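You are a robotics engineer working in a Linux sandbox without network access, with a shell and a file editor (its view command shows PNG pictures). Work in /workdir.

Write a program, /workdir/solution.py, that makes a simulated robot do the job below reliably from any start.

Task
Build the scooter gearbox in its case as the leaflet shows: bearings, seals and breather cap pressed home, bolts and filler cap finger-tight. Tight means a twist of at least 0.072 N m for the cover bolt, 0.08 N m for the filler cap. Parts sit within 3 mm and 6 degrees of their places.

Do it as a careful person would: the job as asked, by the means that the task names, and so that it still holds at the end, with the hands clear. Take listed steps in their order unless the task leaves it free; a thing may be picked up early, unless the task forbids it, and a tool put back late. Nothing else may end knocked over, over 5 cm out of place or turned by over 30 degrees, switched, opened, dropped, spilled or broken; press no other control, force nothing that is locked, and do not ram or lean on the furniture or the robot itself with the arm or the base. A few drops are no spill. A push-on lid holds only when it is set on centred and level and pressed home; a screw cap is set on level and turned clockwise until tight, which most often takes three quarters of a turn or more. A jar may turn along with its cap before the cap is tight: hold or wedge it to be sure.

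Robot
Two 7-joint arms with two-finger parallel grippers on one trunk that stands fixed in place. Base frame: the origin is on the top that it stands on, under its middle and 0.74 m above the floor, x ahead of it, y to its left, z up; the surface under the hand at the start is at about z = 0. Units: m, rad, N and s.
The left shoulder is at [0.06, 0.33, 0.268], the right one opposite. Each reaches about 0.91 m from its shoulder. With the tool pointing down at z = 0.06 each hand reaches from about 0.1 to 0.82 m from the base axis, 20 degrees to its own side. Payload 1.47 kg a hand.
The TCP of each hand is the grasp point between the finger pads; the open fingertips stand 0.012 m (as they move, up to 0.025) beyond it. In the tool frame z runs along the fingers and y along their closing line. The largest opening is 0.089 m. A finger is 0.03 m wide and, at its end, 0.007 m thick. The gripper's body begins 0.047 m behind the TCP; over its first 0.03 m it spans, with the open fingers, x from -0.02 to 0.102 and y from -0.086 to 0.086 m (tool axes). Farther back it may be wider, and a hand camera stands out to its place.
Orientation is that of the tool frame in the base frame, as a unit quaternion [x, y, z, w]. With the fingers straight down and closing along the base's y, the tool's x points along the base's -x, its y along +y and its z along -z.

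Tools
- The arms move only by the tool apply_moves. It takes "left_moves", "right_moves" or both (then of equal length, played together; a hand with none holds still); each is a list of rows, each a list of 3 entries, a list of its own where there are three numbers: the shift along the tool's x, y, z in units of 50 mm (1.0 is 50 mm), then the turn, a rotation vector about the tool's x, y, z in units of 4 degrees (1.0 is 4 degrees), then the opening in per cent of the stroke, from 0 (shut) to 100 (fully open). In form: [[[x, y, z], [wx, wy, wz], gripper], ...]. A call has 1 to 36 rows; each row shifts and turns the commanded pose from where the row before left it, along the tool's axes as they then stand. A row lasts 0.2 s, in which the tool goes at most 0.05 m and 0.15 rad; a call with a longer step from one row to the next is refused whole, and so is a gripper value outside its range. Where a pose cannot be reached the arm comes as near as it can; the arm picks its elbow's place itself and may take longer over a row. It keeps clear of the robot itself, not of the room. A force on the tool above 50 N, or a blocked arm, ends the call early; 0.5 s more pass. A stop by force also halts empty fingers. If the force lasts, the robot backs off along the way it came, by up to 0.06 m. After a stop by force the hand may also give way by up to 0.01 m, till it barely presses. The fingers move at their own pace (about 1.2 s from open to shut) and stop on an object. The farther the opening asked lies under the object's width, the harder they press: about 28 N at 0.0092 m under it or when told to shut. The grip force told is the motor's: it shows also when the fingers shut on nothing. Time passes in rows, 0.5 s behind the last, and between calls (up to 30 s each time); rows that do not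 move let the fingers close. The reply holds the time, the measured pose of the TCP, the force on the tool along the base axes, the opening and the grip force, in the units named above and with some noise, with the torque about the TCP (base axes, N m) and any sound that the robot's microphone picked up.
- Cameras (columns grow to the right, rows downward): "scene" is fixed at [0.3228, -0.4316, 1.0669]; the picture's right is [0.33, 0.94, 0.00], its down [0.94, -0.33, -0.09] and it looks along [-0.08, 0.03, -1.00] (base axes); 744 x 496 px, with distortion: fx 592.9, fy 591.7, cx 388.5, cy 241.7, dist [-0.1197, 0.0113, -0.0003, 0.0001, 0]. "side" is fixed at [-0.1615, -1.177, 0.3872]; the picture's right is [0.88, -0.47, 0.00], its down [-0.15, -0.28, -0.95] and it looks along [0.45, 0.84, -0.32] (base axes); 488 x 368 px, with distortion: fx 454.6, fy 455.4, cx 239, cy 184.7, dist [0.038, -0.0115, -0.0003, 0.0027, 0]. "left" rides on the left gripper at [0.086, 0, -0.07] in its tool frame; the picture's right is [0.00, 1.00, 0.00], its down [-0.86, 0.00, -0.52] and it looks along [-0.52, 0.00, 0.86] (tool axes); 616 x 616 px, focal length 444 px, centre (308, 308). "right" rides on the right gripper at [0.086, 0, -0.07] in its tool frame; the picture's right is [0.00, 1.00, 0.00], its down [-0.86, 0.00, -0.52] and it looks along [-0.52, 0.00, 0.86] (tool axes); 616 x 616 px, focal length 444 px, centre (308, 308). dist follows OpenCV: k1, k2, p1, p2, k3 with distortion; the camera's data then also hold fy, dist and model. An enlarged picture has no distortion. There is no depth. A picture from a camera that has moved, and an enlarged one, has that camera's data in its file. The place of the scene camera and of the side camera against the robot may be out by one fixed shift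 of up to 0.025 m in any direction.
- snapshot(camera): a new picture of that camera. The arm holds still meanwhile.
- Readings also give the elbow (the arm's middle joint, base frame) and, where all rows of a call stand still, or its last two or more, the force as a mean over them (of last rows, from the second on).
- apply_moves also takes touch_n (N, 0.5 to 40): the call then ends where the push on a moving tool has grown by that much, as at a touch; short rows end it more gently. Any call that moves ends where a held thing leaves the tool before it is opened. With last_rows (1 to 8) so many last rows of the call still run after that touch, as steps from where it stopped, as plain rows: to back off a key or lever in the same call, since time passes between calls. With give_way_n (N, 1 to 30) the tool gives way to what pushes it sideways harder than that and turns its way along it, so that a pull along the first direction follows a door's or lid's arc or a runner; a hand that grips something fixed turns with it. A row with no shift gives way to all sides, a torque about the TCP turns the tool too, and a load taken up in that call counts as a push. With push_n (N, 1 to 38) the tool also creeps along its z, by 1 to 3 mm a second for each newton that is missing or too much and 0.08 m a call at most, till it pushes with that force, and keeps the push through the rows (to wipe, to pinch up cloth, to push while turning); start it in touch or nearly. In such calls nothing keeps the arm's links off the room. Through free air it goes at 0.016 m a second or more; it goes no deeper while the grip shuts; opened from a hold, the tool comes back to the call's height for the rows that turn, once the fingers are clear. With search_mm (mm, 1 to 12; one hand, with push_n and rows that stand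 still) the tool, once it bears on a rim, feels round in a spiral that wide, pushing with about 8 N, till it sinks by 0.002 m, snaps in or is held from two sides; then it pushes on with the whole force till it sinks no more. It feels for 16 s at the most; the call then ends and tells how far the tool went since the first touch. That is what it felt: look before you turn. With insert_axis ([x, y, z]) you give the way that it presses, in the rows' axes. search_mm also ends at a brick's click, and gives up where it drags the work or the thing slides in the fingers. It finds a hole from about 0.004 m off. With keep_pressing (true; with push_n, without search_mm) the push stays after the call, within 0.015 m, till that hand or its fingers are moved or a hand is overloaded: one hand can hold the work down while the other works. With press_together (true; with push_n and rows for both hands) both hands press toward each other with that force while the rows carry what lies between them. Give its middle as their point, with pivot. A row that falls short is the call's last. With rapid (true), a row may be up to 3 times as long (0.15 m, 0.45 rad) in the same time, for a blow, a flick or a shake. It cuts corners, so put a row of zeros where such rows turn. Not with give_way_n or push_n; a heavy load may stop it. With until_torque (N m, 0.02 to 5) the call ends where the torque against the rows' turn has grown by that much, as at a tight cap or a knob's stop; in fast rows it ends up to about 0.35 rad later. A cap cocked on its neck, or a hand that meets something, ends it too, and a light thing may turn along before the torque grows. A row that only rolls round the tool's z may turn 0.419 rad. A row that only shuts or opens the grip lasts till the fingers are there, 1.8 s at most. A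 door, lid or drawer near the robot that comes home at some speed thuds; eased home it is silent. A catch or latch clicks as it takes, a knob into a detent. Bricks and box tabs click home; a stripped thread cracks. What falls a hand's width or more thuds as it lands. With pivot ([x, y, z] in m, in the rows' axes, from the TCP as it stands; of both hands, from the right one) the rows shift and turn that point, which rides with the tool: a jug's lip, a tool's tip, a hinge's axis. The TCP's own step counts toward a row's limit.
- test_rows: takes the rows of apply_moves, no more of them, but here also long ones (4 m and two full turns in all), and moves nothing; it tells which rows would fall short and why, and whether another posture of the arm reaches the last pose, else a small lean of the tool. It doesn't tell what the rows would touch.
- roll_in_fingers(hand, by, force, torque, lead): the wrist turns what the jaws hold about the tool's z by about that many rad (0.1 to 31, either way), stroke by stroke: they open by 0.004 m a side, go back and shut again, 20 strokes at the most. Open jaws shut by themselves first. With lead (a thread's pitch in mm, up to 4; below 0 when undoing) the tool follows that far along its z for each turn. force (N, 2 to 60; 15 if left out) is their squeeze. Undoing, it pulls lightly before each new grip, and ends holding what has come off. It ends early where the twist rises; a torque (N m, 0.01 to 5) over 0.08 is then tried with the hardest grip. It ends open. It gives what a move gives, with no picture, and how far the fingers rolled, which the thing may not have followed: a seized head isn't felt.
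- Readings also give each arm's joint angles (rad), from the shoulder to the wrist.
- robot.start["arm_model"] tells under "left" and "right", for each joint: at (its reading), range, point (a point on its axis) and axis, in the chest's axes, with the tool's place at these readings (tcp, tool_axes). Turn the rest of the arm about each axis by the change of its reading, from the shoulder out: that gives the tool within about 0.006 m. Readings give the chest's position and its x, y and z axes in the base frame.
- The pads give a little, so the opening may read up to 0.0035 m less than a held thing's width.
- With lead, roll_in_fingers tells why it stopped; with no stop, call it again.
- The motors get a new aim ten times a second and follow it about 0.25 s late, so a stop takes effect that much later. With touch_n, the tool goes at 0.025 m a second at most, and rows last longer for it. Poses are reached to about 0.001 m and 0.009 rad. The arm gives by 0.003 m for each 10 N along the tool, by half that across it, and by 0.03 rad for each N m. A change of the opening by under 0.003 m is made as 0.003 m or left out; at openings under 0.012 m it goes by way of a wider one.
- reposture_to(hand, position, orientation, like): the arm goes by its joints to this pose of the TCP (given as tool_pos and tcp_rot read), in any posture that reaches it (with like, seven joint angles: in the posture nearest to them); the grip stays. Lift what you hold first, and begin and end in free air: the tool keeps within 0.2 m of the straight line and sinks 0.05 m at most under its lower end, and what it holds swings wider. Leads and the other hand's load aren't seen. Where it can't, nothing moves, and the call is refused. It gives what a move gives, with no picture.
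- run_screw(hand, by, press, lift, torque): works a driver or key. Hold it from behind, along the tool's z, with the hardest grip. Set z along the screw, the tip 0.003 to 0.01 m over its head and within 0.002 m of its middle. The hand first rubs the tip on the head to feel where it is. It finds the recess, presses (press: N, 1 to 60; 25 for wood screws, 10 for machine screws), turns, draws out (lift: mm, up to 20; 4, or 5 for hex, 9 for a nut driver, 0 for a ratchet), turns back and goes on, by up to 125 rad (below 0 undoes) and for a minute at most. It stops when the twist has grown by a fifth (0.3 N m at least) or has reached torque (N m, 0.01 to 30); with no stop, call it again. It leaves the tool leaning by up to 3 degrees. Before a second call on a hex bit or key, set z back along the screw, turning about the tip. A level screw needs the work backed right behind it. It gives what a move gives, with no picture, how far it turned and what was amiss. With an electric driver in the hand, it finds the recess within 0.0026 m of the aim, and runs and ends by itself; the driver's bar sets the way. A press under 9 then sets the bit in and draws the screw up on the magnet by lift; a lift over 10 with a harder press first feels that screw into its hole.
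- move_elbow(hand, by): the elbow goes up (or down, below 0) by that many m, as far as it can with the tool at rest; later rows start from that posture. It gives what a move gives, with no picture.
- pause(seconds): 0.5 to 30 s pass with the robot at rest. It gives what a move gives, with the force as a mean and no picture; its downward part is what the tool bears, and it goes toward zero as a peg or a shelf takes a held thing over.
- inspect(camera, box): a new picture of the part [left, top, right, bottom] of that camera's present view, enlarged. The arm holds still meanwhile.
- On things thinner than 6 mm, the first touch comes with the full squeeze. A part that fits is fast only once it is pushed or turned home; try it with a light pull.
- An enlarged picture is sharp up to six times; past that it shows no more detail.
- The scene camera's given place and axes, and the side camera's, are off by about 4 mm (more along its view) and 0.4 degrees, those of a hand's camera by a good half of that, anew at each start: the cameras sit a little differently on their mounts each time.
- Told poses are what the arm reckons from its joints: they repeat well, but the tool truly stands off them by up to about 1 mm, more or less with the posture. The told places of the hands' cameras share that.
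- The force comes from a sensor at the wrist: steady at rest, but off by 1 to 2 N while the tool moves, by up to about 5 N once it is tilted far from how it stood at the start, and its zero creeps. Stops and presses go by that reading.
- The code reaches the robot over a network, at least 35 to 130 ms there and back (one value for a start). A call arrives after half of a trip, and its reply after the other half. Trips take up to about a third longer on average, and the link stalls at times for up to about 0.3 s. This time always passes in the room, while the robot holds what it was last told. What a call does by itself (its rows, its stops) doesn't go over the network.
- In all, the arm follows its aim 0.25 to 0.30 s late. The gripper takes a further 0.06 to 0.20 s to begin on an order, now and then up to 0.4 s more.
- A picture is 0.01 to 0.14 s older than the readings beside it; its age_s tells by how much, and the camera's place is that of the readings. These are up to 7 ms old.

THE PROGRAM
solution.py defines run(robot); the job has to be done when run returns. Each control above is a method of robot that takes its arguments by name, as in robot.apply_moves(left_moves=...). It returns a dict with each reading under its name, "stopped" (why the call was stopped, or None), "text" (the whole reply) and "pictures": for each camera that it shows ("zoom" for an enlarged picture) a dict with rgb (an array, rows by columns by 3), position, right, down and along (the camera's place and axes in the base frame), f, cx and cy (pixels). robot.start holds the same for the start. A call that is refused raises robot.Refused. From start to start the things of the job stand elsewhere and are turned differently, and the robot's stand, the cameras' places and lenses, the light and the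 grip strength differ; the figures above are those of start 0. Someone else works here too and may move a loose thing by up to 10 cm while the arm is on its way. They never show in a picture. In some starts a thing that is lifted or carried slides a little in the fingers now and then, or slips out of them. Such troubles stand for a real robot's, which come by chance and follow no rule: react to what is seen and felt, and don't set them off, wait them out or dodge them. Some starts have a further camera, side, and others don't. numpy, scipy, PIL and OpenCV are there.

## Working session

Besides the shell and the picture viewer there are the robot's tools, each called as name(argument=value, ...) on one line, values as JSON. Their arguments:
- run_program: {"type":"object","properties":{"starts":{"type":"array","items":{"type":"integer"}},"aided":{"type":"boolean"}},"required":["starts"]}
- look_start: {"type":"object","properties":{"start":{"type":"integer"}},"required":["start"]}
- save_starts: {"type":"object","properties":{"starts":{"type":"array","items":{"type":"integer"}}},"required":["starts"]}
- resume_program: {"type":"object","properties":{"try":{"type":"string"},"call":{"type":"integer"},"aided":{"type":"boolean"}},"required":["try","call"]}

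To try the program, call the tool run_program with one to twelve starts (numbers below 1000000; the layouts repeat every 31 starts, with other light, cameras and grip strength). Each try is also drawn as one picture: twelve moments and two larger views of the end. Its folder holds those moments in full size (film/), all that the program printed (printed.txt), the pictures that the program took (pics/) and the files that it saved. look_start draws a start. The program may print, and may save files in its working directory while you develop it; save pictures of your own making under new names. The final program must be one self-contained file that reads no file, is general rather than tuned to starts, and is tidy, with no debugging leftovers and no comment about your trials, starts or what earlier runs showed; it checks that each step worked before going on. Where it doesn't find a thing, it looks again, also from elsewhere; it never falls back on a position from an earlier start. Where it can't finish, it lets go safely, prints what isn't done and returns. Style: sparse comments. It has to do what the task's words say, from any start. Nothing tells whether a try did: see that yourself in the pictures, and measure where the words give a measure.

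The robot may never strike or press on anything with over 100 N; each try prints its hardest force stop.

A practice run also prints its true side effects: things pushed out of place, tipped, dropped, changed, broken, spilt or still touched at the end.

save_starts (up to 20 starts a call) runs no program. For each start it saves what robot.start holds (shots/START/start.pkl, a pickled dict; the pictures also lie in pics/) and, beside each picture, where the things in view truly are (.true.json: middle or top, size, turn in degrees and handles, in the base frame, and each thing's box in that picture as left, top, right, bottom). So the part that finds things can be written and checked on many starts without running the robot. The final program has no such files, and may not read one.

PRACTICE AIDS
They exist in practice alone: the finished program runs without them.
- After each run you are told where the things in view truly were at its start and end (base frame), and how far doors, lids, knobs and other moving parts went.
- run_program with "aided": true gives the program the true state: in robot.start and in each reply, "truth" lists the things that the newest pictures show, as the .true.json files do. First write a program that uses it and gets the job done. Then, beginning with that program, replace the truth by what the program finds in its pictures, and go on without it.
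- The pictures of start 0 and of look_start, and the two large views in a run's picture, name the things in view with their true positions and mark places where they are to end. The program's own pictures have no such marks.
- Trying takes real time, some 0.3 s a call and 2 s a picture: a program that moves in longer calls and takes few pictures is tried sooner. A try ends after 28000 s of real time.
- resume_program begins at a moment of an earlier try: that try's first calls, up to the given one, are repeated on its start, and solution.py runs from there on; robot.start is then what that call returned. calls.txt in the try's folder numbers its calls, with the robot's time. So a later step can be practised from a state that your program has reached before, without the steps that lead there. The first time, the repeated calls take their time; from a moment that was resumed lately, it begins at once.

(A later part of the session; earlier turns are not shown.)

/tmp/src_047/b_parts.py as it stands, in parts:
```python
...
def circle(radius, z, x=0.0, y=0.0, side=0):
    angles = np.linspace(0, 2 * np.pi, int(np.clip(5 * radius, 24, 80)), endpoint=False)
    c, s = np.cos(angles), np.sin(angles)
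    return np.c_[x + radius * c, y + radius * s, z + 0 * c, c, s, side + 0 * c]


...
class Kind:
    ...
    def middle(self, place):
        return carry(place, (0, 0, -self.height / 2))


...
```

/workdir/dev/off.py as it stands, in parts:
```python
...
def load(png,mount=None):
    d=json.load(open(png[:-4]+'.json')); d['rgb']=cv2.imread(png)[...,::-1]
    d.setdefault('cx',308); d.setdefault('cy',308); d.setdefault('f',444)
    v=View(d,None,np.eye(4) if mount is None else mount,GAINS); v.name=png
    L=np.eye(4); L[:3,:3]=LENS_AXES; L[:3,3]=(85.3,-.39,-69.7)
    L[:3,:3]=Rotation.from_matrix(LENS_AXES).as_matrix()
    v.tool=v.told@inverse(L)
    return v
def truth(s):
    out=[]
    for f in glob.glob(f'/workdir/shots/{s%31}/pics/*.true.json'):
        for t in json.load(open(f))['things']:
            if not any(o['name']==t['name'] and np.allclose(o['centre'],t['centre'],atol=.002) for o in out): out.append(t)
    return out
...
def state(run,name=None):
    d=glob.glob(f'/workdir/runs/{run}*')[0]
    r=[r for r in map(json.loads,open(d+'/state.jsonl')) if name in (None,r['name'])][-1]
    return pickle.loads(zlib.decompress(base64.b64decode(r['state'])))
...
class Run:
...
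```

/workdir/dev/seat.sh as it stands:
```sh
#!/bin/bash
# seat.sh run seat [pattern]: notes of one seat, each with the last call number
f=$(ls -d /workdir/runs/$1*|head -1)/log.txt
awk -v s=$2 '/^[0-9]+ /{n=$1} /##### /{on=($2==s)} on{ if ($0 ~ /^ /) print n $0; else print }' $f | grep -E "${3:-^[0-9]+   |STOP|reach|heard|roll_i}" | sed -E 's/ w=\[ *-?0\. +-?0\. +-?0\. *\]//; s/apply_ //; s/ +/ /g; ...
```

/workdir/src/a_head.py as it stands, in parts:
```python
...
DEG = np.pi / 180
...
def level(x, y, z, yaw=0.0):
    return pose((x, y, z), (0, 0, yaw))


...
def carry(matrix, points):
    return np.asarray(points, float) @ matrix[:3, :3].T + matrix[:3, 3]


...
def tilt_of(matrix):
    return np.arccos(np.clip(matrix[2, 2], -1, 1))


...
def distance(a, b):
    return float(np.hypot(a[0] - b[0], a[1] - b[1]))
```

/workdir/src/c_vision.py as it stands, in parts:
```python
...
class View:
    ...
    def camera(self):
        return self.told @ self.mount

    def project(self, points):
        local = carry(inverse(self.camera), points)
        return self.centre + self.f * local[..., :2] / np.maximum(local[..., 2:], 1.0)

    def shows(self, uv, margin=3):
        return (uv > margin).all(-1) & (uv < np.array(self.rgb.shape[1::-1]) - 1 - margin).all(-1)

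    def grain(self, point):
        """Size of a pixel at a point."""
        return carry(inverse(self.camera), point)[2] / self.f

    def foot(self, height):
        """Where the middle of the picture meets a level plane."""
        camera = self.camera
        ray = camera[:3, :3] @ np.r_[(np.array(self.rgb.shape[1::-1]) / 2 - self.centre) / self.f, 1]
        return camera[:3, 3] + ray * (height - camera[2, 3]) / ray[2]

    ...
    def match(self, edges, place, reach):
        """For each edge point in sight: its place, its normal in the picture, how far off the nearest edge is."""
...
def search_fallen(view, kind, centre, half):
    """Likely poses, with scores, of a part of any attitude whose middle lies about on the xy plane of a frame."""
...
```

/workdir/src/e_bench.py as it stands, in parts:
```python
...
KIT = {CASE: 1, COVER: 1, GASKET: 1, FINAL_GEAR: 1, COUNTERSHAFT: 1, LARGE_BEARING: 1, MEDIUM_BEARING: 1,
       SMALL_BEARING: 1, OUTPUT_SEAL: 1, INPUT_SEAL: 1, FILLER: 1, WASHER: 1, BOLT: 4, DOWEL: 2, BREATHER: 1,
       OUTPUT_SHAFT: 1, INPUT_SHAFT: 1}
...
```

```bash
cd /workdir && W=190 dev/seat.sh 051_start715 18 | grep -v -E "sighting.* 0\.[0-3][0-9]/[0-9]+ .*/.*/" | sed -n 10,22p; echo;  W=120 dev/seat.sh 051_start715 16 | grep -v -E "sighting.* 0\.[0-2][0-9]/[0-9]+ .*/.*/" | sed -n 10,26p; echo; W=120 dev/seat.sh 051_start715 14 | grep -E "sighting.*/|second" | grep -v -E "sighting.* 0\.[0-2][0-9]/[0-9]+ .*/.*/" | head -30
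```

```text
3178 sighting [312.3 -408.16 75.5 ] 0.88/172 0.76/10 0.69/1
3179 sighting [354.73 -408.16 7.5 ] 0.64/163 0.64/19 0.61/173
3180 sighting [324.5 -438.39 75.5 ] 0.58/178 0.53/178 0.53/178
3181 sighting [300.64 -490.36 75.5 ] 0.45/19 0.44/29 0.42/90
3182 sighting [288.97 -368.92 75.5 ] 0.50/15 0.50/15 0.49/165
3185 second [311.79 -407.06 77.65] 0.84 178.14
3186 second [353.64 -408.16 20.12] 0.25 174.10
3187 second [324.43 -436.3 72.3 ] 0.38 175.88
3188 second [299.05 -476.23 76.14] 0.43 5.57
3189 second [288.23 -369.44 74.39] 0.14 16.58
3193 sighting [312.32 -406.53 75.5 ] 0.82/178 0.82/178 0.81/178
3194 sighting [324.52 -436.22 75.5 ] 0.75/174 0.75/175 0.74/173
3197 second [311.65 -407.81 77.86] 0.79 178.67

2737 sighting [289.57 -480.32 72.5 ] 0.37/10 0.36/8 0.36/34
2738 sighting [313.67 -487.8 4.5 ] 0.37/93 0.35/71 0.31/66
2739 sighting [302.03 -499.44 4.5 ] 0.39/93 0.36/91 0.35/92
2740 sighting [298.71 -460.38 4.5 ] 0.35/16 0.33/94 0.22/34
2741 sighting [287.91 -495.28 4.5 ] 0.37/94 0.37/92 0.32/93
2747 sighting [246.05 -496.94 4.5 ] 0.30/79 0.25/76 0.24/11
2750 sighting [212.81 -415.5 50.5 ] 0.39/85 0.27/98 0.16/89
2751 sighting [212.81 -442.93 50.5 ] 0.30/75 0.11/75 0.08/95
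2764 sighting [290.4 -374.48 28.5 ] 0.75/3 0.74/2 0.74/4
2766 sighting [306.19 -387.78 4.5 ] 0.73/3 0.73/2 0.73/2
2767 sighting [274.61 -386.94 4.5 ] 0.74/2 0.73/2 0.73/2
2768 sighting [307.85 -371.16 4.5 ] 0.74/3 0.73/3 0.73/2
2772 second [289.47 -373.66 46.13] 0.07 6.19
2775 second [289.22 -374.49 51.44] 0.08 3.09
2779 sighting [334.75 -441.27 4.5 ] 0.35/94 0.26/46 0.22/19
2780 sighting [337.24 -493.62 28.5 ] 0.33/81 0.20/62 0.19/85
2783 sighting [347.21 -449.58 4.5 ] 0.34/94 0.18/78 0.16/79

2281 sighting [181.9 -530.24 8.5 ] 0.65/60 0.58/132 0.52/98
2284 sighting [315.27 -546.17 76.5 ] 0.71/23 0.55/14 0.55/160
2285 sighting [215.74 -510.34 32.5 ] 0.38/7 0.02/176 0.02/28
2288 second [171.83 -538.48 8.69] 0.52 83.41
2292 sighting [171.83 -537.49 18. ] 0.57/175 0.49/86 0.43/66
2295 second [171.98 -537.94 4.23] 0.45 77.17
2298 second [171.36 -538.03 6.47] 0.46 80.84
2302 sighting [183.37 -529.25 8.5 ] 0.54/2 0.48/79 0.48/89
2303 sighting [164.46 -543.18 18. ] 0.49/1 0.48/179 0.47/79
2306 second [172.9 -537.74 4.59] 0.47 78.80
2310 sighting [171.9 -537.74 18. ] 0.56/175 0.51/87 0.42/30
2313 second [171.87 -537.76 4.3 ] 0.55 74.98
2323 sighting [181.9 -530.24 8.5 ] 0.63/60 0.57/133 0.54/97
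2326 sighting [315.27 -546.17 76.5 ] 0.72/25 0.55/13 0.54/163
2330 second [171.48 -538.66 8.36] 0.50 84.50
2334 sighting [172.47 -537.66 18. ] 0.54/176 0.48/86 0.44/64
2337 second [172.46 -537.49 6.92] 0.57 74.03
2349 sighting [183.23 -530.43 8.5 ] 0.51/5 0.46/86 0.45/66
2350 sighting [166.3 -542.37 8.5 ] 0.47/77 0.44/115 0.41/52
2357 second [173.16 -538.39 3.91] 0.44 74.51
2361 sighting [182.11 -530.42 8.5 ] 0.51/76 0.41/116 0.38/49
2364 second [172.08 -538.43 4.5 ] 0.51 75.01
2367 second [172.03 -538.6 7.68] 0.47 77.51
2371 sighting [156.83 -548.34 18. ] 0.47/30 0.41/76 0.40/134
2374 second [172.6 -538.47 5.91] 0.44 78.27
2378 sighting [182.56 -530.5 8.5 ] 0.47/76 0.45/43 0.40/150
2381 second [172.43 -538.67 3.83] 0.45 75.05
2384 second [172.28 -538.76 6. ] 0.45 75.98
2406 sighting [365.88 -577.21 54.5 ] 0.35/28 0.31/133 0.29/116
2407 sighting [350.95 -502.56 8.5 ] 0.38/16 0.37/15 0.29/12
```

```bash
cd /workdir && cat > dev/hunts.py <<'E'
"""collects hunt pictures that show the lost part, with its true middle and tilt"""
exec(open('/workdir/dev/off.py').read())
import re
def dbg(*a): pass
exec(open('/workdir/src/e_bench.py').read())
KINDS={k.name:k for k in KIT}
NAMES={'small bearing':'small ball','medium bearing':'medium ball','large bearing':'large ball','cover':'gearbox cover','breather cap':'breather','filler cap':'filler'}
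def cases(prefix):
    out=[]
    for d in sorted(glob.glob(f'/workdir/runs/{prefix}*')):
        run=d.split('/')[-1]; r=Run(run); T={t['n']:t['t'] for t in map(json.loads,open(d+'/truth.jsonl'))}
        on=None
        for l in open(d+'/log.txt'):
            m=re.match(r'(\d+) ',l)
            if m: n=int(m[1])
            if '#####' in l: seat=int(l.split()[1]); name=' '.join(l.split()[2:-1]); on=None
            if 'slipped out' in l: on=dict(run=run,seat=seat,name=name,pics=[]); out.append(on)
            if l.startswith(('   found','   GAVE')): on=None
            if on and m and 'inspec' in l: on['pics'].append((n,[(1000*np.array(t[1]),t[2],t[3]) for t in T.get(n,[]) if NAMES.get(name,name) in t[0]]))
    return out
if __name__=='__main__':
    for c in cases(sys.argv[1]):
        seen=[]
        for n,ts in c['pics']:
            for t in ts:
                if not any(np.allclose(t[0],s[0],atol=3) for s in seen): seen.append(t)
        print(c['run'][-3:],c['seat'],c['name'],c['pics'][0][0],len(c['pics']),[(tuple(int(x) for x in t[0]),t[1],t[2]) for t in seen if t[2]>1 or c['name']not in('bolt',)])
E
python dev/hunts.py 051; grep -c . runs/051_start715/truth.jsonl; python - <<'E'
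import json
for l in open('/workdir/runs/051_start715/truth.jsonl'):
    r=json.loads(l)
    if r['n'] in (3177,2736): print(r)
E
```

```text
650 0 small bearing 75 12 [((111, -509, 5), -74.0, 0)]
650 2 large bearing 292 12 [((240, -477, 23), -46.0, 0)]
650 3 output shaft 410 15 [((240, -477, 66), -113.0, 0)]
650 6 final gear 524 234 [((240, -477, 54), -73.0, 0)]
650 7 thrust washer 948 12 [((379, -556, 15), -108.0, 0)]
650 8 dowel 1016 264 [((268, -372, 30), -164.0, 90), ((384, -729, 9), -124.0, 0)]
666 0 small bearing 73 11 [((123, -571, 5), -76.0, 0)]
666 1 medium bearing 298 12 [((186, -631, 6), -96.0, 0)]
666 3 output shaft 412 260 [((366, -517, 19), -97.0, 105)]
666 8 dowel 910 67 [((204, -751, 9), -95.0, 0), ((354, -375, 20), -20.0, 91)]
666 12 bolt 1422 12 [((349, -400, 7), 179.0, 79)]
666 13 bolt 1664 42 [((349, -400, 7), 179.0, 79), ((298, -532, 26), -53.0, 2)]
666 15 bolt 2128 13 [((351, -397, 7), -173.0, 79), ((92, -457, 7), 87.0, 79), ((332, -436, 7), 3.0, 79)]
666 15 bolt 2194 13 [((351, -397, 7), -173.0, 79), ((92, -457, 7), 87.0, 79), ((333, -440, 7), 14.0, 79)]
666 16 output seal 2418 12 []
666 17 input seal 2472 26 []
666 19 filler cap 2668 13 []
700 1 medium bearing 107 273 [((267, -540, 26), -179.0, 90)]
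700 2 large bearing 532 14 [((132, -771, 6), -94.0, 0)]
700 3 output shaft 603 206 [((391, -550, 11), 62.0, 93)]
700 8 dowel 1071 11 [((181, -723, 9), -69.0, 0), ((289, -737, 9), -115.0, 0)]
715 1 medium bearing 103 11 [((298, -444, 30), -21.0, 0)]
715 2 large bearing 172 11 [((122, -648, 6), -88.0, 0)]
715 2 large bearing 203 12 [((271, -566, 14), 100.0, 152)]
715 4 input shaft 461 47 [((352, -149, 10), -103.0, 93)]
715 5 countershaft 886 264 [((290, -423, 45), -113.0, 0)]
715 12 bolt 1786 188 [((199, -193, 7), 17.0, 79)]
715 14 bolt 2280 18 [((172, -538, 7), -62.0, 79)]
715 16 output seal 2736 204 []
715 18 breather cap 3177 16 []
715 19 filler cap 3469 26 []
1651
{'n': 2736, 't': [['input shaft', [0.352, -0.149, 0.01], -103.0, 93, [-0.007, 0.026]], ['countershaft', [0.29, -0.423, 0.045], -113.0, 0, [0.019, 0.071]], ['output shaft', [0.29, -0.477, 0.066], -103.0, 0, [0.02, 0.112]], ['final gear', [0.282, -0.614, 0.011], -94.0, 0, [0.0, 0.022]], ['thrust washer', [0.381, -0.594, 0.015], -106.0, 0, [0.014, 0.016]], ['hollow dowel', [0.229, -0.475, 0.065], -138.0, 0, [0.056, 0.074]], ['hollow dowel', [0.348, -0.413, 0.065], -46.0, 0, [0.056, 0.074]], ['case gasket', [0.432, -0.05, 0.007], -139.0, 6, [-0.003, 0.017]], ['gearbox cover', [0.289, -0.432, 0.074], -90.0, 1, [0.064, 0.084]], ['small ball bearing', [0.29, -0.373, 0.021], -48.0, 0, [0.016, 0.026]], ['medium ball bearing', [0.29, -0.423, 0.022], 49.0, 0, [0.016, 0.027]], ['large ball bearing', [0.29, -0.477, 0.022], 150.0, 0, [0.016, 0.028]], ['cover bolt', [0.495, -0.612, 0.018], -59.0, 0, [0.0, 0.036]], ['cover bolt', [0.336, -0.518, 0.072], 20.0, 0, [0.054, 0.089]], ['cover bolt', [0.173, -0.539, 0.007], -62.0, 79, [-0.006, 0.02]], ['cover bolt', [0.325, -0.343, 0.072], -5.0, 0, [0.054, 0.089]]]}
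{'n': 3177, 't': [['input shaft', [0.352, -0.149, 0.01], -103.0, 93, [-0.007, 0.026]], ['countershaft', [0.29, -0.423, 0.045], -113.0, 0, [0.019, 0.071]], ['output shaft', [0.29, -0.477, 0.066], -103.0, 0, [0.02, 0.112]], ['final gear', [0.282, -0.614, 0.011], -94.0, 0, [0.0, 0.022]], ['thrust washer', [0.381, -0.594, 0.015], -106.0, 0, [0.014, 0.016]], ['hollow dowel', [0.229, -0.475, 0.065], -138.0, 0, [0.056, 0.074]], ['hollow dowel', [0.348, -0.413, 0.065], -46.0, 0, [0.056, 0.074]], ['case gasket', [0.432, -0.05, 0.007], -139.0, 6, [-0.003, 0.017]], ['gearbox cover', [0.289, -0.432, 0.074], -90.0, 1, [0.064, 0.084]], ['small ball bearing', [0.29, -0.373, 0.021], -48.0, 0, [0.016, 0.026]], ['medium ball bearing', [0.29, -0.423, 0.022], 49.0, 0, [0.016, 0.027]], ['large ball bearing', [0.29, -0.477, 0.022], 150.0, 0, [0.016, 0.028]], ['cover bolt', [0.495, -0.612, 0.018], -59.0, 0, [0.0, 0.036]], ['cover bolt', [0.336, -0.518, 0.072], 20.0, 0, [0.054, 0.089]], ['cover bolt', [0.173, -0.539, 0.007], -62.0, 79, [-0.006, 0.02]], ['cover bolt', [0.325, -0.343, 0.072], -5.0, 0, [0.054, 0.089]]]}
```

```bash
cd /workdir && cat > dev/h1.py <<'E'
__name__='x'
exec(open('/workdir/dev/hunts.py').read())
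import time
TESTS=[('666','output shaft',405,820,(366,-517,19),105),('700','output shaft',598,960,(391,-550,11),93),('715','input shaft',457,560,(352,-149,10),93),
('650','dowel',1010,1420,(268,-372,30),90),('666','dowel',905,1020,(354,-375,20),91),('666','bolt',1415,1500,(349,-400,7),79),('666','bolt',1660,1750,(298,-532,26),2),
('715','bolt',1780,2170,(199,-193,7),79),('715','bolt',2276,2400,(172,-538,7),79),('700','medium bearing',100,517,(267,-540,26),90),('650','final gear',520,930,(240,-477,54),0),
('715','countershaft',880,1290,(290,-423,45),0),('715','output seal',2730,3080,(290,-476,109),14),('715','filler cap',3465,3520,(333,-589,13),91),('666','input seal',2470,2520,(410,-577,16),46)]
RUNS={}
def wide(s,a,b,p):
    r=RUNS.setdefault(s,None) or Run('051_start'+s); RUNS[s]=r; GAINS[:]=state('051_start'+s)['gains']
    for n in sorted(r.pic):
        if a<=n<=b and n-1 not in r.pic:
            v=load(r.pic[n],r.mount); v.n=n
            if v.f<1500 and v.shows(v.project(np.array(p,float)),60) and v.camera[2,3]>340: yield v
def outer(view,kind,place):
    pts=np.vstack([carry(place,circle(r+3,z+dz)[:,:3]) for r,z in kind.profile for dz in (0,)]); return pts
if sys.argv[1:]==['1']:
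  for s,name,a,b,p,tilt in TESTS:
    kind=KINDS[name]; look=kind.fallen
    for v in list(wide(s,a,b,p))[:3]:
        t=time.time(); lowest=min(kind.radius,kind.height/2); spot=v.foot(40)[:2]
        found=[e for z in (lowest,lowest+24,lowest+46,lowest+68) for e in search_fallen(v,look,level(*spot,z),60)]
        found.sort(key=lambda e:-e[0])
        off=lambda q: distance(*v.project([kind.middle(q),p]))*v.grain(np.array(p,float))
        good=[(i,round(sc,2)) for i,(sc,q) in enumerate(found) if off(q)<.3*kind.size and min(abs(tilt_of(q)/DEG-tilt),abs(180-tilt_of(q)/DEG-tilt))<25]
        print(s,name,v.n,'d=%d'%distance(spot,p),'true',good[:1],'top',[(round(sc,1),round(tilt_of(q)/DEG),round(off(q))) for sc,q in found[:4]],'%.1fs'%(time.time()-t))
E
python dev/h1.py 1
```

```text
666 output shaft 412 d=66 true [(80, 5.67)] top [(10.1, 0, 130), (9.7, 0, 130), (9.6, 15, 32), (9.0, 15, 33)] 3.3s
666 output shaft 463 d=131 true [(184, 4.75)] top [(9.6, 0, 122), (9.2, 0, 215), (9.1, 0, 217), (8.6, 0, 215)] 3.4s
666 output shaft 480 d=54 true [(57, 6.62)] top [(9.7, 15, 24), (9.1, 15, 25), (8.9, 30, 17), (8.5, 15, 157)] 3.4s
700 output shaft 671 d=82 true [(248, 4.46)] top [(9.1, 0, 187), (8.9, 0, 171), (8.8, 0, 186), (8.7, 15, 38)] 3.4s
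700 output shaft 690 d=43 true [(112, 3.9)] top [(9.5, 15, 35), (9.0, 15, 35), (8.7, 30, 27), (8.3, 15, 34)] 3.2s
700 output shaft 731 d=56 true [(291, 3.87)] top [(10.7, 0, 120), (10.2, 15, 117), (10.2, 0, 142), (10.1, 0, 142)] 3.3s
715 input shaft 528 d=3 true [(12, 6.46)] top [(7.7, 0, 63), (7.5, 0, 64), (7.1, 30, 11), (6.9, 30, 16)] 3.0s
650 dowel 1016 d=52 true [(78, 4.12)] top [(6.8, 15, 62), (6.8, 15, 62), (6.2, 15, 63), (6.2, 15, 62)] 7.0s
650 dowel 1101 d=75 true [(118, 2.66)] top [(6.4, 0, 25), (4.2, 0, 24), (4.0, 30, 28), (3.9, 30, 21)] 6.9s
666 dowel 910 d=68 true [(47, 5.0)] top [(6.0, 0, 130), (5.9, 15, 128), (5.9, 15, 147), (5.9, 15, 146)] 7.2s
666 dowel 987 d=89 true [(72, 3.13)] top [(6.2, 0, 86), (4.2, 0, 85), (4.0, 30, 83), (4.0, 0, 67)] 7.1s
666 bolt 1422 d=60 true [(0, 6.02)] top [(6.0, 60, 1), (4.9, 60, 2), (4.8, 165, 9), (4.5, 75, 3)] 4.4s
666 bolt 1447 d=61 true [(0, 5.82)] top [(5.8, 60, 0), (5.2, 60, 1), (4.9, 165, 8), (4.7, 75, 2)] 4.3s
666 bolt 1473 d=16 true [(0, 4.67)] top [(4.7, 60, 1), (4.5, 165, 8), (4.5, 75, 2), (4.1, 165, 9)] 4.3s
666 bolt 1664 d=16 true [(0, 5.91)] top [(5.9, 0, 2), (5.8, 180, 3), (5.7, 0, 2), (5.7, 0, 3)] 4.5s
666 bolt 1736 d=16 true [(0, 5.93)] top [(5.9, 0, 2), (5.8, 0, 2), (5.7, 180, 3), (5.6, 0, 2)] 4.4s
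715 bolt 1818 d=65 true [(2, 5.04)] top [(5.1, 150, 10), (5.1, 150, 9), (5.0, 90, 2), (5.0, 165, 13)] 3.9s
715 bolt 2113 d=65 true [(6, 4.81)] top [(5.3, 150, 9), (5.0, 150, 11), (4.9, 165, 13), (4.9, 150, 9)] 3.9s
715 bolt 2280 d=79 true [(6, 4.34)] top [(5.4, 165, 13), (4.9, 165, 12), (4.8, 180, 12), (4.6, 180, 11)] 4.4s
715 bolt 2301 d=37 true [(11, 4.36)] top [(6.4, 180, 15), (6.1, 180, 16), (5.8, 180, 15), (5.1, 165, 10)] 3.9s
715 bolt 2322 d=79 true [(7, 4.12)] top [(5.3, 165, 13), (4.9, 165, 13), (4.8, 180, 12), (4.6, 180, 12)] 4.4s
700 medium bearing 107 d=85 true [(1150, 0.07)] top [(6.6, 90, 56), (6.2, 90, 69), (6.1, 90, 58), (5.8, 90, 55)] 2.9s
700 medium bearing 140 d=33 true [(19, 1.74)] top [(3.4, 90, 39), (3.2, 90, 41), (3.0, 90, 41), (2.6, 90, 44)] 3.1s
700 medium bearing 423 d=48 true [(180, 0.79)] top [(10.9, 90, 76), (10.0, 90, 78), (5.9, 90, 50), (4.9, 90, 51)] 2.8s
650 final gear 524 d=6 true [(7, 6.06)] top [(6.7, 30, 6), (6.6, 30, 2), (6.6, 30, 4), (6.4, 30, 4)] 0.7s
650 final gear 532 d=16 true [(0, 5.64)] top [(5.6, 15, 6), (5.6, 15, 4), (5.0, 0, 7), (5.0, 45, 13)] 0.7s
650 final gear 535 d=19 true [(3, 6.13)] top [(6.5, 30, 6), (6.2, 30, 6), (6.1, 30, 12), (6.1, 15, 3)] 0.7s
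715 countershaft 886 d=11 true [(8, 5.39)] top [(6.2, 30, 63), (6.1, 30, 11), (6.1, 15, 58), (5.7, 15, 72)] 0.8s
715 countershaft 900 d=108 true [(22, 2.5)] top [(3.9, 15, 202), (3.7, 15, 196), (3.6, 15, 196), (3.6, 15, 198)] 0.6s
715 countershaft 915 d=115 true [(215, 2.68)] top [(8.5, 15, 177), (8.4, 15, 178), (8.3, 15, 178), (8.1, 15, 177)] 0.7s
715 output seal 2736 d=3 true [(0, 7.24)] top [(7.2, 30, 4), (7.0, 30, 4), (6.9, 30, 3), (6.7, 30, 4)] 3.3s
715 filler cap 3487 d=65 true [(24, 4.16)] top [(5.1, 30, 5), (5.1, 15, 4), (4.8, 15, 5), (4.8, 30, 2)] 5.3s
```

```bash
cd /workdir && W=230 dev/seat.sh 051_start715 18 "^[0-9]+   (odd|grip|rest|DROP)|STOP|reach" | head -16; echo;  W=230 dev/seat.sh 051_start715 4 "^[0-9]+   (odd|grip|rest|DROP)|STOP|reach" | head; echo; W=230 dev/seat.sh 051_start666 13 "^[0-9]+   (odd|grip|rest|DROP|fed)|STOP|reach" | head -34; echo; W=230 dev/seat.sh 051_start700 3 "^[0-9]+   (odd|grip|rest|DROP|fed)|STOP|reach" | head -24;  echo; W=230 dev/seat.sh 051_start650 0 "^[0-9]+   (odd|usual|look|grip|rest|DROP|fed)|STOP|reach" | head -14
```

```text
3167 grip 14.70 [-0.21 -0.55 0.51] [-0.2 1.2 0.8]
3171 DROPPED [324.95 -436.62 159.35]
3198 odd -6.94 (array([-0.47, -0.16, -0.87]), np.float64(89.99999999999999))
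3202 r9 d=[10.5 0. 18.2] g=22.5 touch_n=5 -> t=4553 p=[330.5 -401.4 99.7] yaw=-161.6 tilt=[-27.1 -9.2] F=[-0.6 1.4 2. ] T=[-0.18 -0.06 0.15] o=21.9/0 STOP row 9: touch
3230 odd -10.45 (array([-0.41, -0.29, -0.87]), np.float64(89.99999999999999))
3234 r9 d=[10.5 0. 18.2] g=22.5 touch_n=5 -> t=4610 p=[327.5 -396.9 99.7] yaw=-145.2 tilt=[-23.5 -16.3] F=[-0.4 1.5 2. ] T=[-0.17 -0.02 0.15] o=21.9/0 STOP row 8: touch
3260 odd -11.20 (array([-0.5 , 0.03, -0.87]), np.float64(89.99999999999999))
3264 r9 d=[10.5 0. 18.2] g=22.5 touch_n=5 -> t=4666 p=[331.8 -409.6 99.5] yaw=176.8 tilt=[-28.7 1.5] F=[-0.4 1.7 1.3] T=[-0.23 -0.06 0.17] o=21.9/0 STOP row 9: touch
3291 odd -13.88 (array([-0.58, -0.28, -0.77]), np.float64(89.99999999999999))
3295 r9 d=[13.5 0. 16.1] g=22.5 touch_n=5 -> t=4724 p=[330.5 -399.2 99.6] yaw=-153.7 tilt=[-33.2 -16.4] F=[0. 1.6 1.7] T=[-0.15 -0.05 0.18] o=21.9/0 STOP row 7: touch
3322 odd -14.17 (array([-0.49, -0.1 , -0.87]), np.float64(89.99999999999999))
3326 r9 d=[10.5 0. 18.2] g=22.5 touch_n=5 -> t=4781 p=[333.4 -404.3 99.6] yaw=-168.6 tilt=[-28.2 -5.8] F=[-0.3 1.7 1.7] T=[-0.21 -0.05 0.17] o=21.9/0 STOP row 6: touch
3353 odd -15.15 (array([-0.6 , -0.47, -0.64]), np.float64(89.99999999999999))
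3357 r9 d=[16.1 0. 13.5] g=22.5 touch_n=5 -> t=4836 p=[330.4 -393.5 98.4] yaw=-142.1 tilt=[-34.7 -26.9] F=[-0.2 2.2 2. ] T=[-0.14 -0.05 0.23] o=21.9/0 STOP row 6: touch
3383 odd -17.22 (array([-0.35, -0.36, -0.87]), np.float64(89.99999999999999))
3387 r9 d=[10.5 0. 18.2] g=22.5 touch_n=5 -> t=4891 p=[323.8 -395.2 99.9] yaw=-134.3 tilt=[-20. -20.4] F=[-0.1 1.9 1.7] T=[-0.2 -0.02 0.13] o=21.9/0 STOP row 6: touch

452 grip 14.70 [-0.33 -0.23 -0.01] [-0.2 0.2 0.9]
456 DROPPED [396.64 -340.18 206.78]
533 odd 2.39 (array([-0.71, 0.01, -0.71]), np.float64(0.0))
537 r15 d=[-27.8 0. 28.8] g=22.7 touch_n=5 -> t=801 p=[368.6 -146.7 42.8] yaw=-10.7 tilt=[-40.4 0.4] F=[0.4 0.1 1.6] T=[-0.03 0.02 0.04] o=22.8/0 STOP row 12: touch
840 odd 2.75 (array([-0.54, 0.11, -0.83]), np.float64(1.2074182697257333e-06))
844 r15 d=[22.1 0. 33.4] g=22.7 touch_n=5 -> t=1218 p=[366.4 -150.9 41.2] yaw=168.6 tilt=[-30.9 6.3] F=[0.7 0.2 1.3] T=[-0.04 0.03 0.04] o=22.8/0 STOP row 14: touch

1654 grip 13.20 [0.01 -0.13 0.24] [0. 0.3 0.7]
1658 DROPPED [286.36 -517.84 170.62]
1727 odd -9.89 (array([0.15, -0.82, -0.55]), np.float64(0.0))
1730 r3 d=[-27.3 0. 18.5] g=21.0 touch_n=5 -> t=2423 p=[339.1 -382.3 64.7] yaw=93.5 tilt=[8.2 -47. ] F=[-0.4 0.2 0.1] T=[-0.07 -0.07 0.04] o=20.8/0 STOP row 3: touch
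1754 odd 5.22 (array([-0., 0., -1.]), np.float64(1.2074182697257333e-06))
1759 grip 13.20 [0.33 0.31 -0.22] [-0.3 0. 0.8]
1760 rest [403.93 -702.8 36.16] 285.00 0.00 [0. 0. -1.]
1783 fed 3.33 [-2. 1.6 6.6]
1801 fed 3.14 [-1. 0.6 4.7]
1816 fed 19.24 [-1.2 0.7 4.8]
1836 fed 3.32 [-1.6 0.7 4.9]
1851 fed 19.32 [-1.4 0.6 4.4]
1859 fed 19.15 [-1. 0.7 4.6]
1867 fed 19.22 [-1.1 0.6 4.4]
1882 fed 19.22 [-1.1 0.8 4.6]
1894 fed 19.32 [-1.1 0.9 4.6]
1906 fed 19.35 [-0.9 0.6 4.3]
1918 fed 19.44 [-1.2 1.3 6.1]
1921 r17 d=[-1.4 -2.5 24.7] g=0.0 touch_n=3 -> t=2631 p=[403.4 -689.6 68.1] yaw=-74.7 tilt=[-0. 0.2] F=[-0.1 0.3 0.5] T=[-0.01 -0.03 0. ] o=13.2/28 STOP row 5: touch
1945 odd 6 (array([-0.05, 0.62, -0.78]), np.float64(0.0))
1950 grip 16.80 [0.1 0.52 0.2 ] [0.1 0.8 0.6]
1974 odd 6 (array([-0.06, 0.62, -0.79]), np.float64(0.0))
1979 grip 16.80 [-0.28 -0.11 -0.1 ] [-0.3 1.2 0.9]
2003 odd 6 (array([-0.05, 0.48, -0.87]), np.float64(0.0))
2008 grip 16.80 [-0.63 -0.35 0.65] [0. 0.5 0.4]
2030 odd 6 (array([-0.14, 0.47, -0.87]), np.float64(0.0))
2035 grip 16.80 [0.3 -0.22 0.1 ] [-0.1 0.6 0.8]
2059 odd 5.99 (array([0.03, 0.49, -0.87]), np.float64(0.0))
2064 grip 16.80 [0.07 0.54 0.36] [-0.1 0.6 1. ]

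593 grip 16.80 [-0.3 0.11 -0.61] [0.3 0.6 0.1]
597 DROPPED [275.74 -488.71 167.84]
934 odd 6 (array([0.42, -0.17, -0.89]), np.float64(89.99999999999999))
939 grip 16.50 [-0.38 -0.15 -0.95] [0.1 0.7 -0.1]
940 rest [80. -580. 92.] 15.00 90.00 [-0.48 -0.13 -0.87]
965 fed -0.68 [-0.8 -0.1 2.5]
987 odd 6 (array([0.86, 0.22, -0.45]), np.float64(0.0))
992 grip 16.80 [0.41 0.51 0.85] [-0.4 0.4 1.3]
993 rest [431.82 -503.99 98.11] 90.00 0.00 [-0. 0.5 -0.86]
1014 fed 2.67 [0.3 -1.1 5.8]

52 usual 15 0.00
60 look small bearing [0.68 3.82 -0.15] -0.15 0.06 0.98
63 grip 31.60 [0.39 0.04 0.33] [-0.1 -0.2 0.2]
66 DROPPED [110.01 -507.54 53.87]
92 usual 15 0.00
98 look small bearing [-0.49 -0.54 -0.23] -0.23 0.10 0.90
101 grip 0.00 [-0.05 0.53 0.41] [0.5 0.4 0.4]
127 usual -36.01 0.00
127 odd -2.65 (array([-0.09, 0.15, -0.98]), np.float64(0.0))
132 r5 d=[23.1 0. 131. ] g=39.6 -> t=261 p=[113.4 -428.2 202.8] yaw=121.9 tilt=[-5.3 8.6] F=[0.3 0.2 0.2] T=[-0.03 0.04 0.01] o=40.1/0 || right hand out of reach, approached as far as the arm can: row 1 (row 1: the arm would meet 
132 TROUBLE the arm cannot reach there
156 usual -36.55 0.00
156 odd -3.39 (array([-0.14, 0.31, -0.94]), np.float64(8.000000000000027))
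163 r7 d=[6. 0. 16.4] g=39.6 touch_n=5 -> t=340 p=[108.5 -421.7 27.7] yaw=114.9 tilt=[-8.2 18. ] F=[0.7 0.1 1.1] T=[-0.08 0.04 0.04] o=40.1/0 STOP row 7: touch
```

```bash
cd /workdir && for f in runs/0[2-5]*/log.txt; do awk -v f=$(dirname $f | cut -d/ -f2) '/#####/{seat=$2" "$3" "$4} /DROPPED/{d=1} /^[0-9]+ (apply|repost)/{prev=last; last=$0} /   grip /{g=last} /slipped out/{ if(!d){ split(g,a,"p="); print f, seat, "| grip", substr(a[2],1,24), "|", last } d=0 }' $f; done | sed -E 's/ w=\[[^]]*\]//; s/ yaw=.* o=/ o=/; s/ +/ /g; s/apply_//; s/STOP.*row ([0-9]+).*/row \1/' | cut -c1-190
```

```text
031_start314 6 final gear | grip [ 237.9 -628. 38.6] y | 366  r5 d=[ 0. 0. -177.] g=0.0 -> t=558 p=[ 238. -627.9 178.3] o=0.0/18 row 4
032_start404 5 countershaft | grip [ 435.1 -435.1 72.6] y | 288  r8 d=[-0.1 0.4 90.5] g=0.0 touch_n=6 -> t=381 p=[ 289.6 -422.6 139.8] o=0.0/22 row 5
032_start409 0 small bearing | grip [ 177.5 -510.4 29.1] y | 72 repost -> t=132 p=[ 411.2 -388.6 352.5] o=0.0/22 STOP stopped (right hand): the held thing left the tool; the commanded pose i
032_start413 1 medium bearing | grip [ 92.9 -586.5 29.3] y | 112 repost -> t=189 p=[ 436. -568.4 358. ] o=0.0/18 STOP stopped (right hand): the held thing left the tool; the commanded pose i
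032_start413 5 countershaft | grip [ 431.4 -404.3 72. ] y | 339 repost -> t=511 p=[ 466.7 -423.8 435.7] o=0.0/23 STOP stopped (right hand): the held thing left the tool; the commanded pose i
032_start415 16 output seal | grip [ 402.9 -751.3 28.7] y | 976  r5 d=[ 0. 0. -186.6] g=0.0 -> t=1872 p=[ 402.2 -751.3 239.3] o=0.0/16 row 5
032_start433 0 small bearing | grip [ 109.9 -507.4 29. ] y | 68 repost -> t=124 p=[ 192.8 -499.4 240. ] o=0.0/20 STOP stopped (right hand): the held thing left the tool; the commanded pose i
034_start503 5 countershaft | grip [ 405. -434.9 72.6] y | 233  r6 d=[ 0. 0. -25.] g=0.0 -> t=331 p=[ 405.4 -434.5 98.2] o=0.0/23 row 6
038_start526 0 small bearing | grip [ 109. -507.5 29.7] y | 66  r14 d=[223.6 43.1 -55.2] g=0.0 -> t=120 p=[ 245.4 -438.5 109.7] o=0.0/23 row 10
038_start544 6 final gear | grip [ 248.5 -625.6 38.3] y | 288  r6 d=[ 0. 0. -25.] g=0.0 -> t=370 p=[ 249.2 -625.6 62.8] o=0.0/6 row 6
039_start526 0 small bearing | grip [ 109.3 -507.5 29.2] y | 66  r14 d=[224. 42.5 -54.8] g=0.0 -> t=120 p=[ 251.3 -426.5 109.3] o=0.0/22 row 11
047_start602 2 large bearing | grip [ 166.1 -736.2 29.7] y | 134  r12 d=[-295.2 -11.5 -56. ] g=0.0 -> t=207 p=[ 222.7 -676.4 110.1] o=19.1/1 row 5
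047_start605 19 filler cap | grip [ 319.4 -754.4 37.4] y | 912  r13 d=[-288.5 160.7 -103.1] g=0.0 -> t=1660 p=[ 283. -481. 164.6] o=0.0/23 row 11
047_start608 9 dowel | grip [ 179.5 -702.2 30.3] y | 488  r13 d=[ 55.5 230.1 -103.3] g=0.0 -> t=660 p=[ 205.5 -570.3 158.5] o=0.0/23 row 9
047_start609 0 small bearing | grip [ 102.7 -501.2 29.1] y | 66  r14 d=[226.2 54.2 -54.5] g=0.0 -> t=119 p=[ 240.3 -373.1 109.6] o=0.0/23 row 14
047_start609 11 cover | grip [ 207.5 -179.2 30.5] y | 519  r5 d=[ 0. 0. -25.] g=0.0 -> t=681 p=[ 207.6 -179.3 52.8] o=21.6/1 row 5
047_start610 4 input shaft | grip [ 464.7 -359.1 84.3] y | 212  r9 d=[ 4.8 -175.3 -95.9] g=0.0 -> t=308 p=[ 429.7 -364.5 206. ] o=0.0/23 row 5
051_start666 1 medium bearing | grip [ 148.8 -685.5 29.3] y | 287  r13 d=[-288.9 79.8 -55.6] g=0.0 -> t=360 p=[ 227.1 -587.5 109. ] o=0.0/21 row 6
051_start666 15 bolt 23 | grip [ 343.9 -421.4 34.1] y | 2188  r6 d=[ -5.2 -12.1 -21.2] g=0.0 -> t=3042 p=[ 343.6 -421.6 41.8] o=0.0/22 row 3
051_start715 2 large bearing | grip [ 121.7 -648.3 29.7] y | 197  r10 d=[-205.9 -133.2 -55.7] g=0.0 -> t=307 p=[ 289.9 -477.5 109.9] o=28.8/0 row 10
```

```bash
cd /workdir && for s in 0 1 2; do for r in 047_start600 047_start601 047_start603 051_start715; do W=100 dev/seat.sh $r $s "^[0-9]+   (fed|touch|press)" | tail -6 | cut -d' ' -f2- | tr '\n' '|' | cut -c1-260; echo; done; done;  W=100 dev/seat.sh 051_start715 2 "^[0-9]+   (fed|touch|press|grip|roll|turn)" | cut -d' ' -f2- | tr '\n' '|'
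```

```text
fed 3.91 [0.5 0.3 0. ]|touch 1.61|press 1.31 [-2.5 0.5 15.6] False|press 0.51 [-4.3 1.2 26.8] True|

fed 4.12 [0. 0. 0.8]|touch 1.57|press 1.47 [-4.2 -0.2 14. ] False|press 0.67 [-6.6 1.6 27.1] True|

fed 4.30 [0.1 -0.3 -0.1]|touch 1.82|press 1.72 [-2.8 0.5 15.6] False|press 0.42 [-4.5 0.8 27.1] True|

fed 3.99 [0. -0.2 0.1]|touch 1.57|press 1.27 [-4. -0.4 14.3] False|press 0.27 [-6.4 1.1 27.2] True|

fed 3.98 [0.2 -0.1 0.5]|touch 1.82|press 1.62 [-3.5 1.3 13.8] False|press 1.52 [-7.8 1.4 27.4] False|press 0.52 [-7.9 2.4 36.8] True|

fed 2.86 [0.3 1. 1.4]|touch 1.22|press 1.02 [-4. 1.7 14. ] False|press 0.82 [-7.1 3.3 27. ] False|press -0.08 [-7.8 3.7 38.5] True|

fed 4.20 [0. -0.5 0.4]|touch 1.82|press 1.52 [-4.2 0.3 14. ] False|press 0.42 [-8. 1.8 27.1] True|

fed 3.93 [0.1 0.3 0.6]|touch 1.86|press 1.46 [-4.4 2.1 16.6] False|press 0.36 [-6.4 4.2 26.9] True|

fed 2.58 [0.1 0. -0.3]|touch 1.37|press 1.17 [-4.6 1.1 14.4] False|press 0.17 [-3.6 3.1 27.4] True|

fed 3.06 [-0.2 0.1 0.4]|touch 1.68|press 1.48 [-4.7 1.3 14.3] False|press 0.08 [-5.5 3.9 28.3] True|

fed 3.06 [0. 0.6 0.3]|touch 1.89|press 1.69 [-3.1 2.5 16. ] False|press 1.59 [-7.5 2.9 26.8] False|press 0.49 [-8.1 7. 39. ] True|

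fed 6.78 [-2.6 2.1 6.5]|fed 3.06 [0.3 -0.1 1.1]|touch 1.63|press 1.43 [-2.8 1.8 15.5] False|press 1.33 [-7.3 4.4 27.3] False|press 0.33 [-8.9 6.5 37.2] True|

grip 38.70 [-0.28 -0.49 0.55] [0.1 0.3 0.3]|grip 39.60 [0.08 0.17 0.39] [-0.3 0.4 0.6]|grip 39.30 [-0.11 0.11 -0.07] [-0.2 0.2 0.7]|fed 0.22 [-0.4 2.4 7.1]|grip 39.30 [-0.4 0.25 0.26] [0. 0.3 0.6]|fed 2.73 [0.2 -0.1 0.2]|touch 0.00|press 0.00 [-2.3 3.2 13.8] False|press -0.10 [-7.1 3.9 27. ] False|press -0.10 [-8.9 6.3 36.7] False|grip 38.70 [0.12 0.2 1.58] [-0.2 0.4 3.5]|turn over [80. -700. 12.] 0.00 20.00|fed -0.29 [-0.4 2.2 6.4]|rolling 38.70 [-0.52 0.1 -0.18] [0. 0.6 0.7]|rolled 38.70 [-0.77 -0.3 0.43] [0. 0.8 0.8]|rolling 39.90 [0.04 0.3 0.03] [0.1 0.4 0.7]|rolled 39.90 [-0.32 0.1 0.02] [0.1 0. 0.6]|grip 39.60 [0.19 -0. 0.23] [0.4 0.5 0.6]|fed 6.78 [-2.6 2.1 6.5]|fed 3.06 [0.3 -0.1 1.1]|touch 1.63|press 1.43 [-2.8 1.8 15.5] False|press 1.33 [-7.3 4.4 27.3] False|press 0.33 [-8.9 6.5 37.2] True|
```

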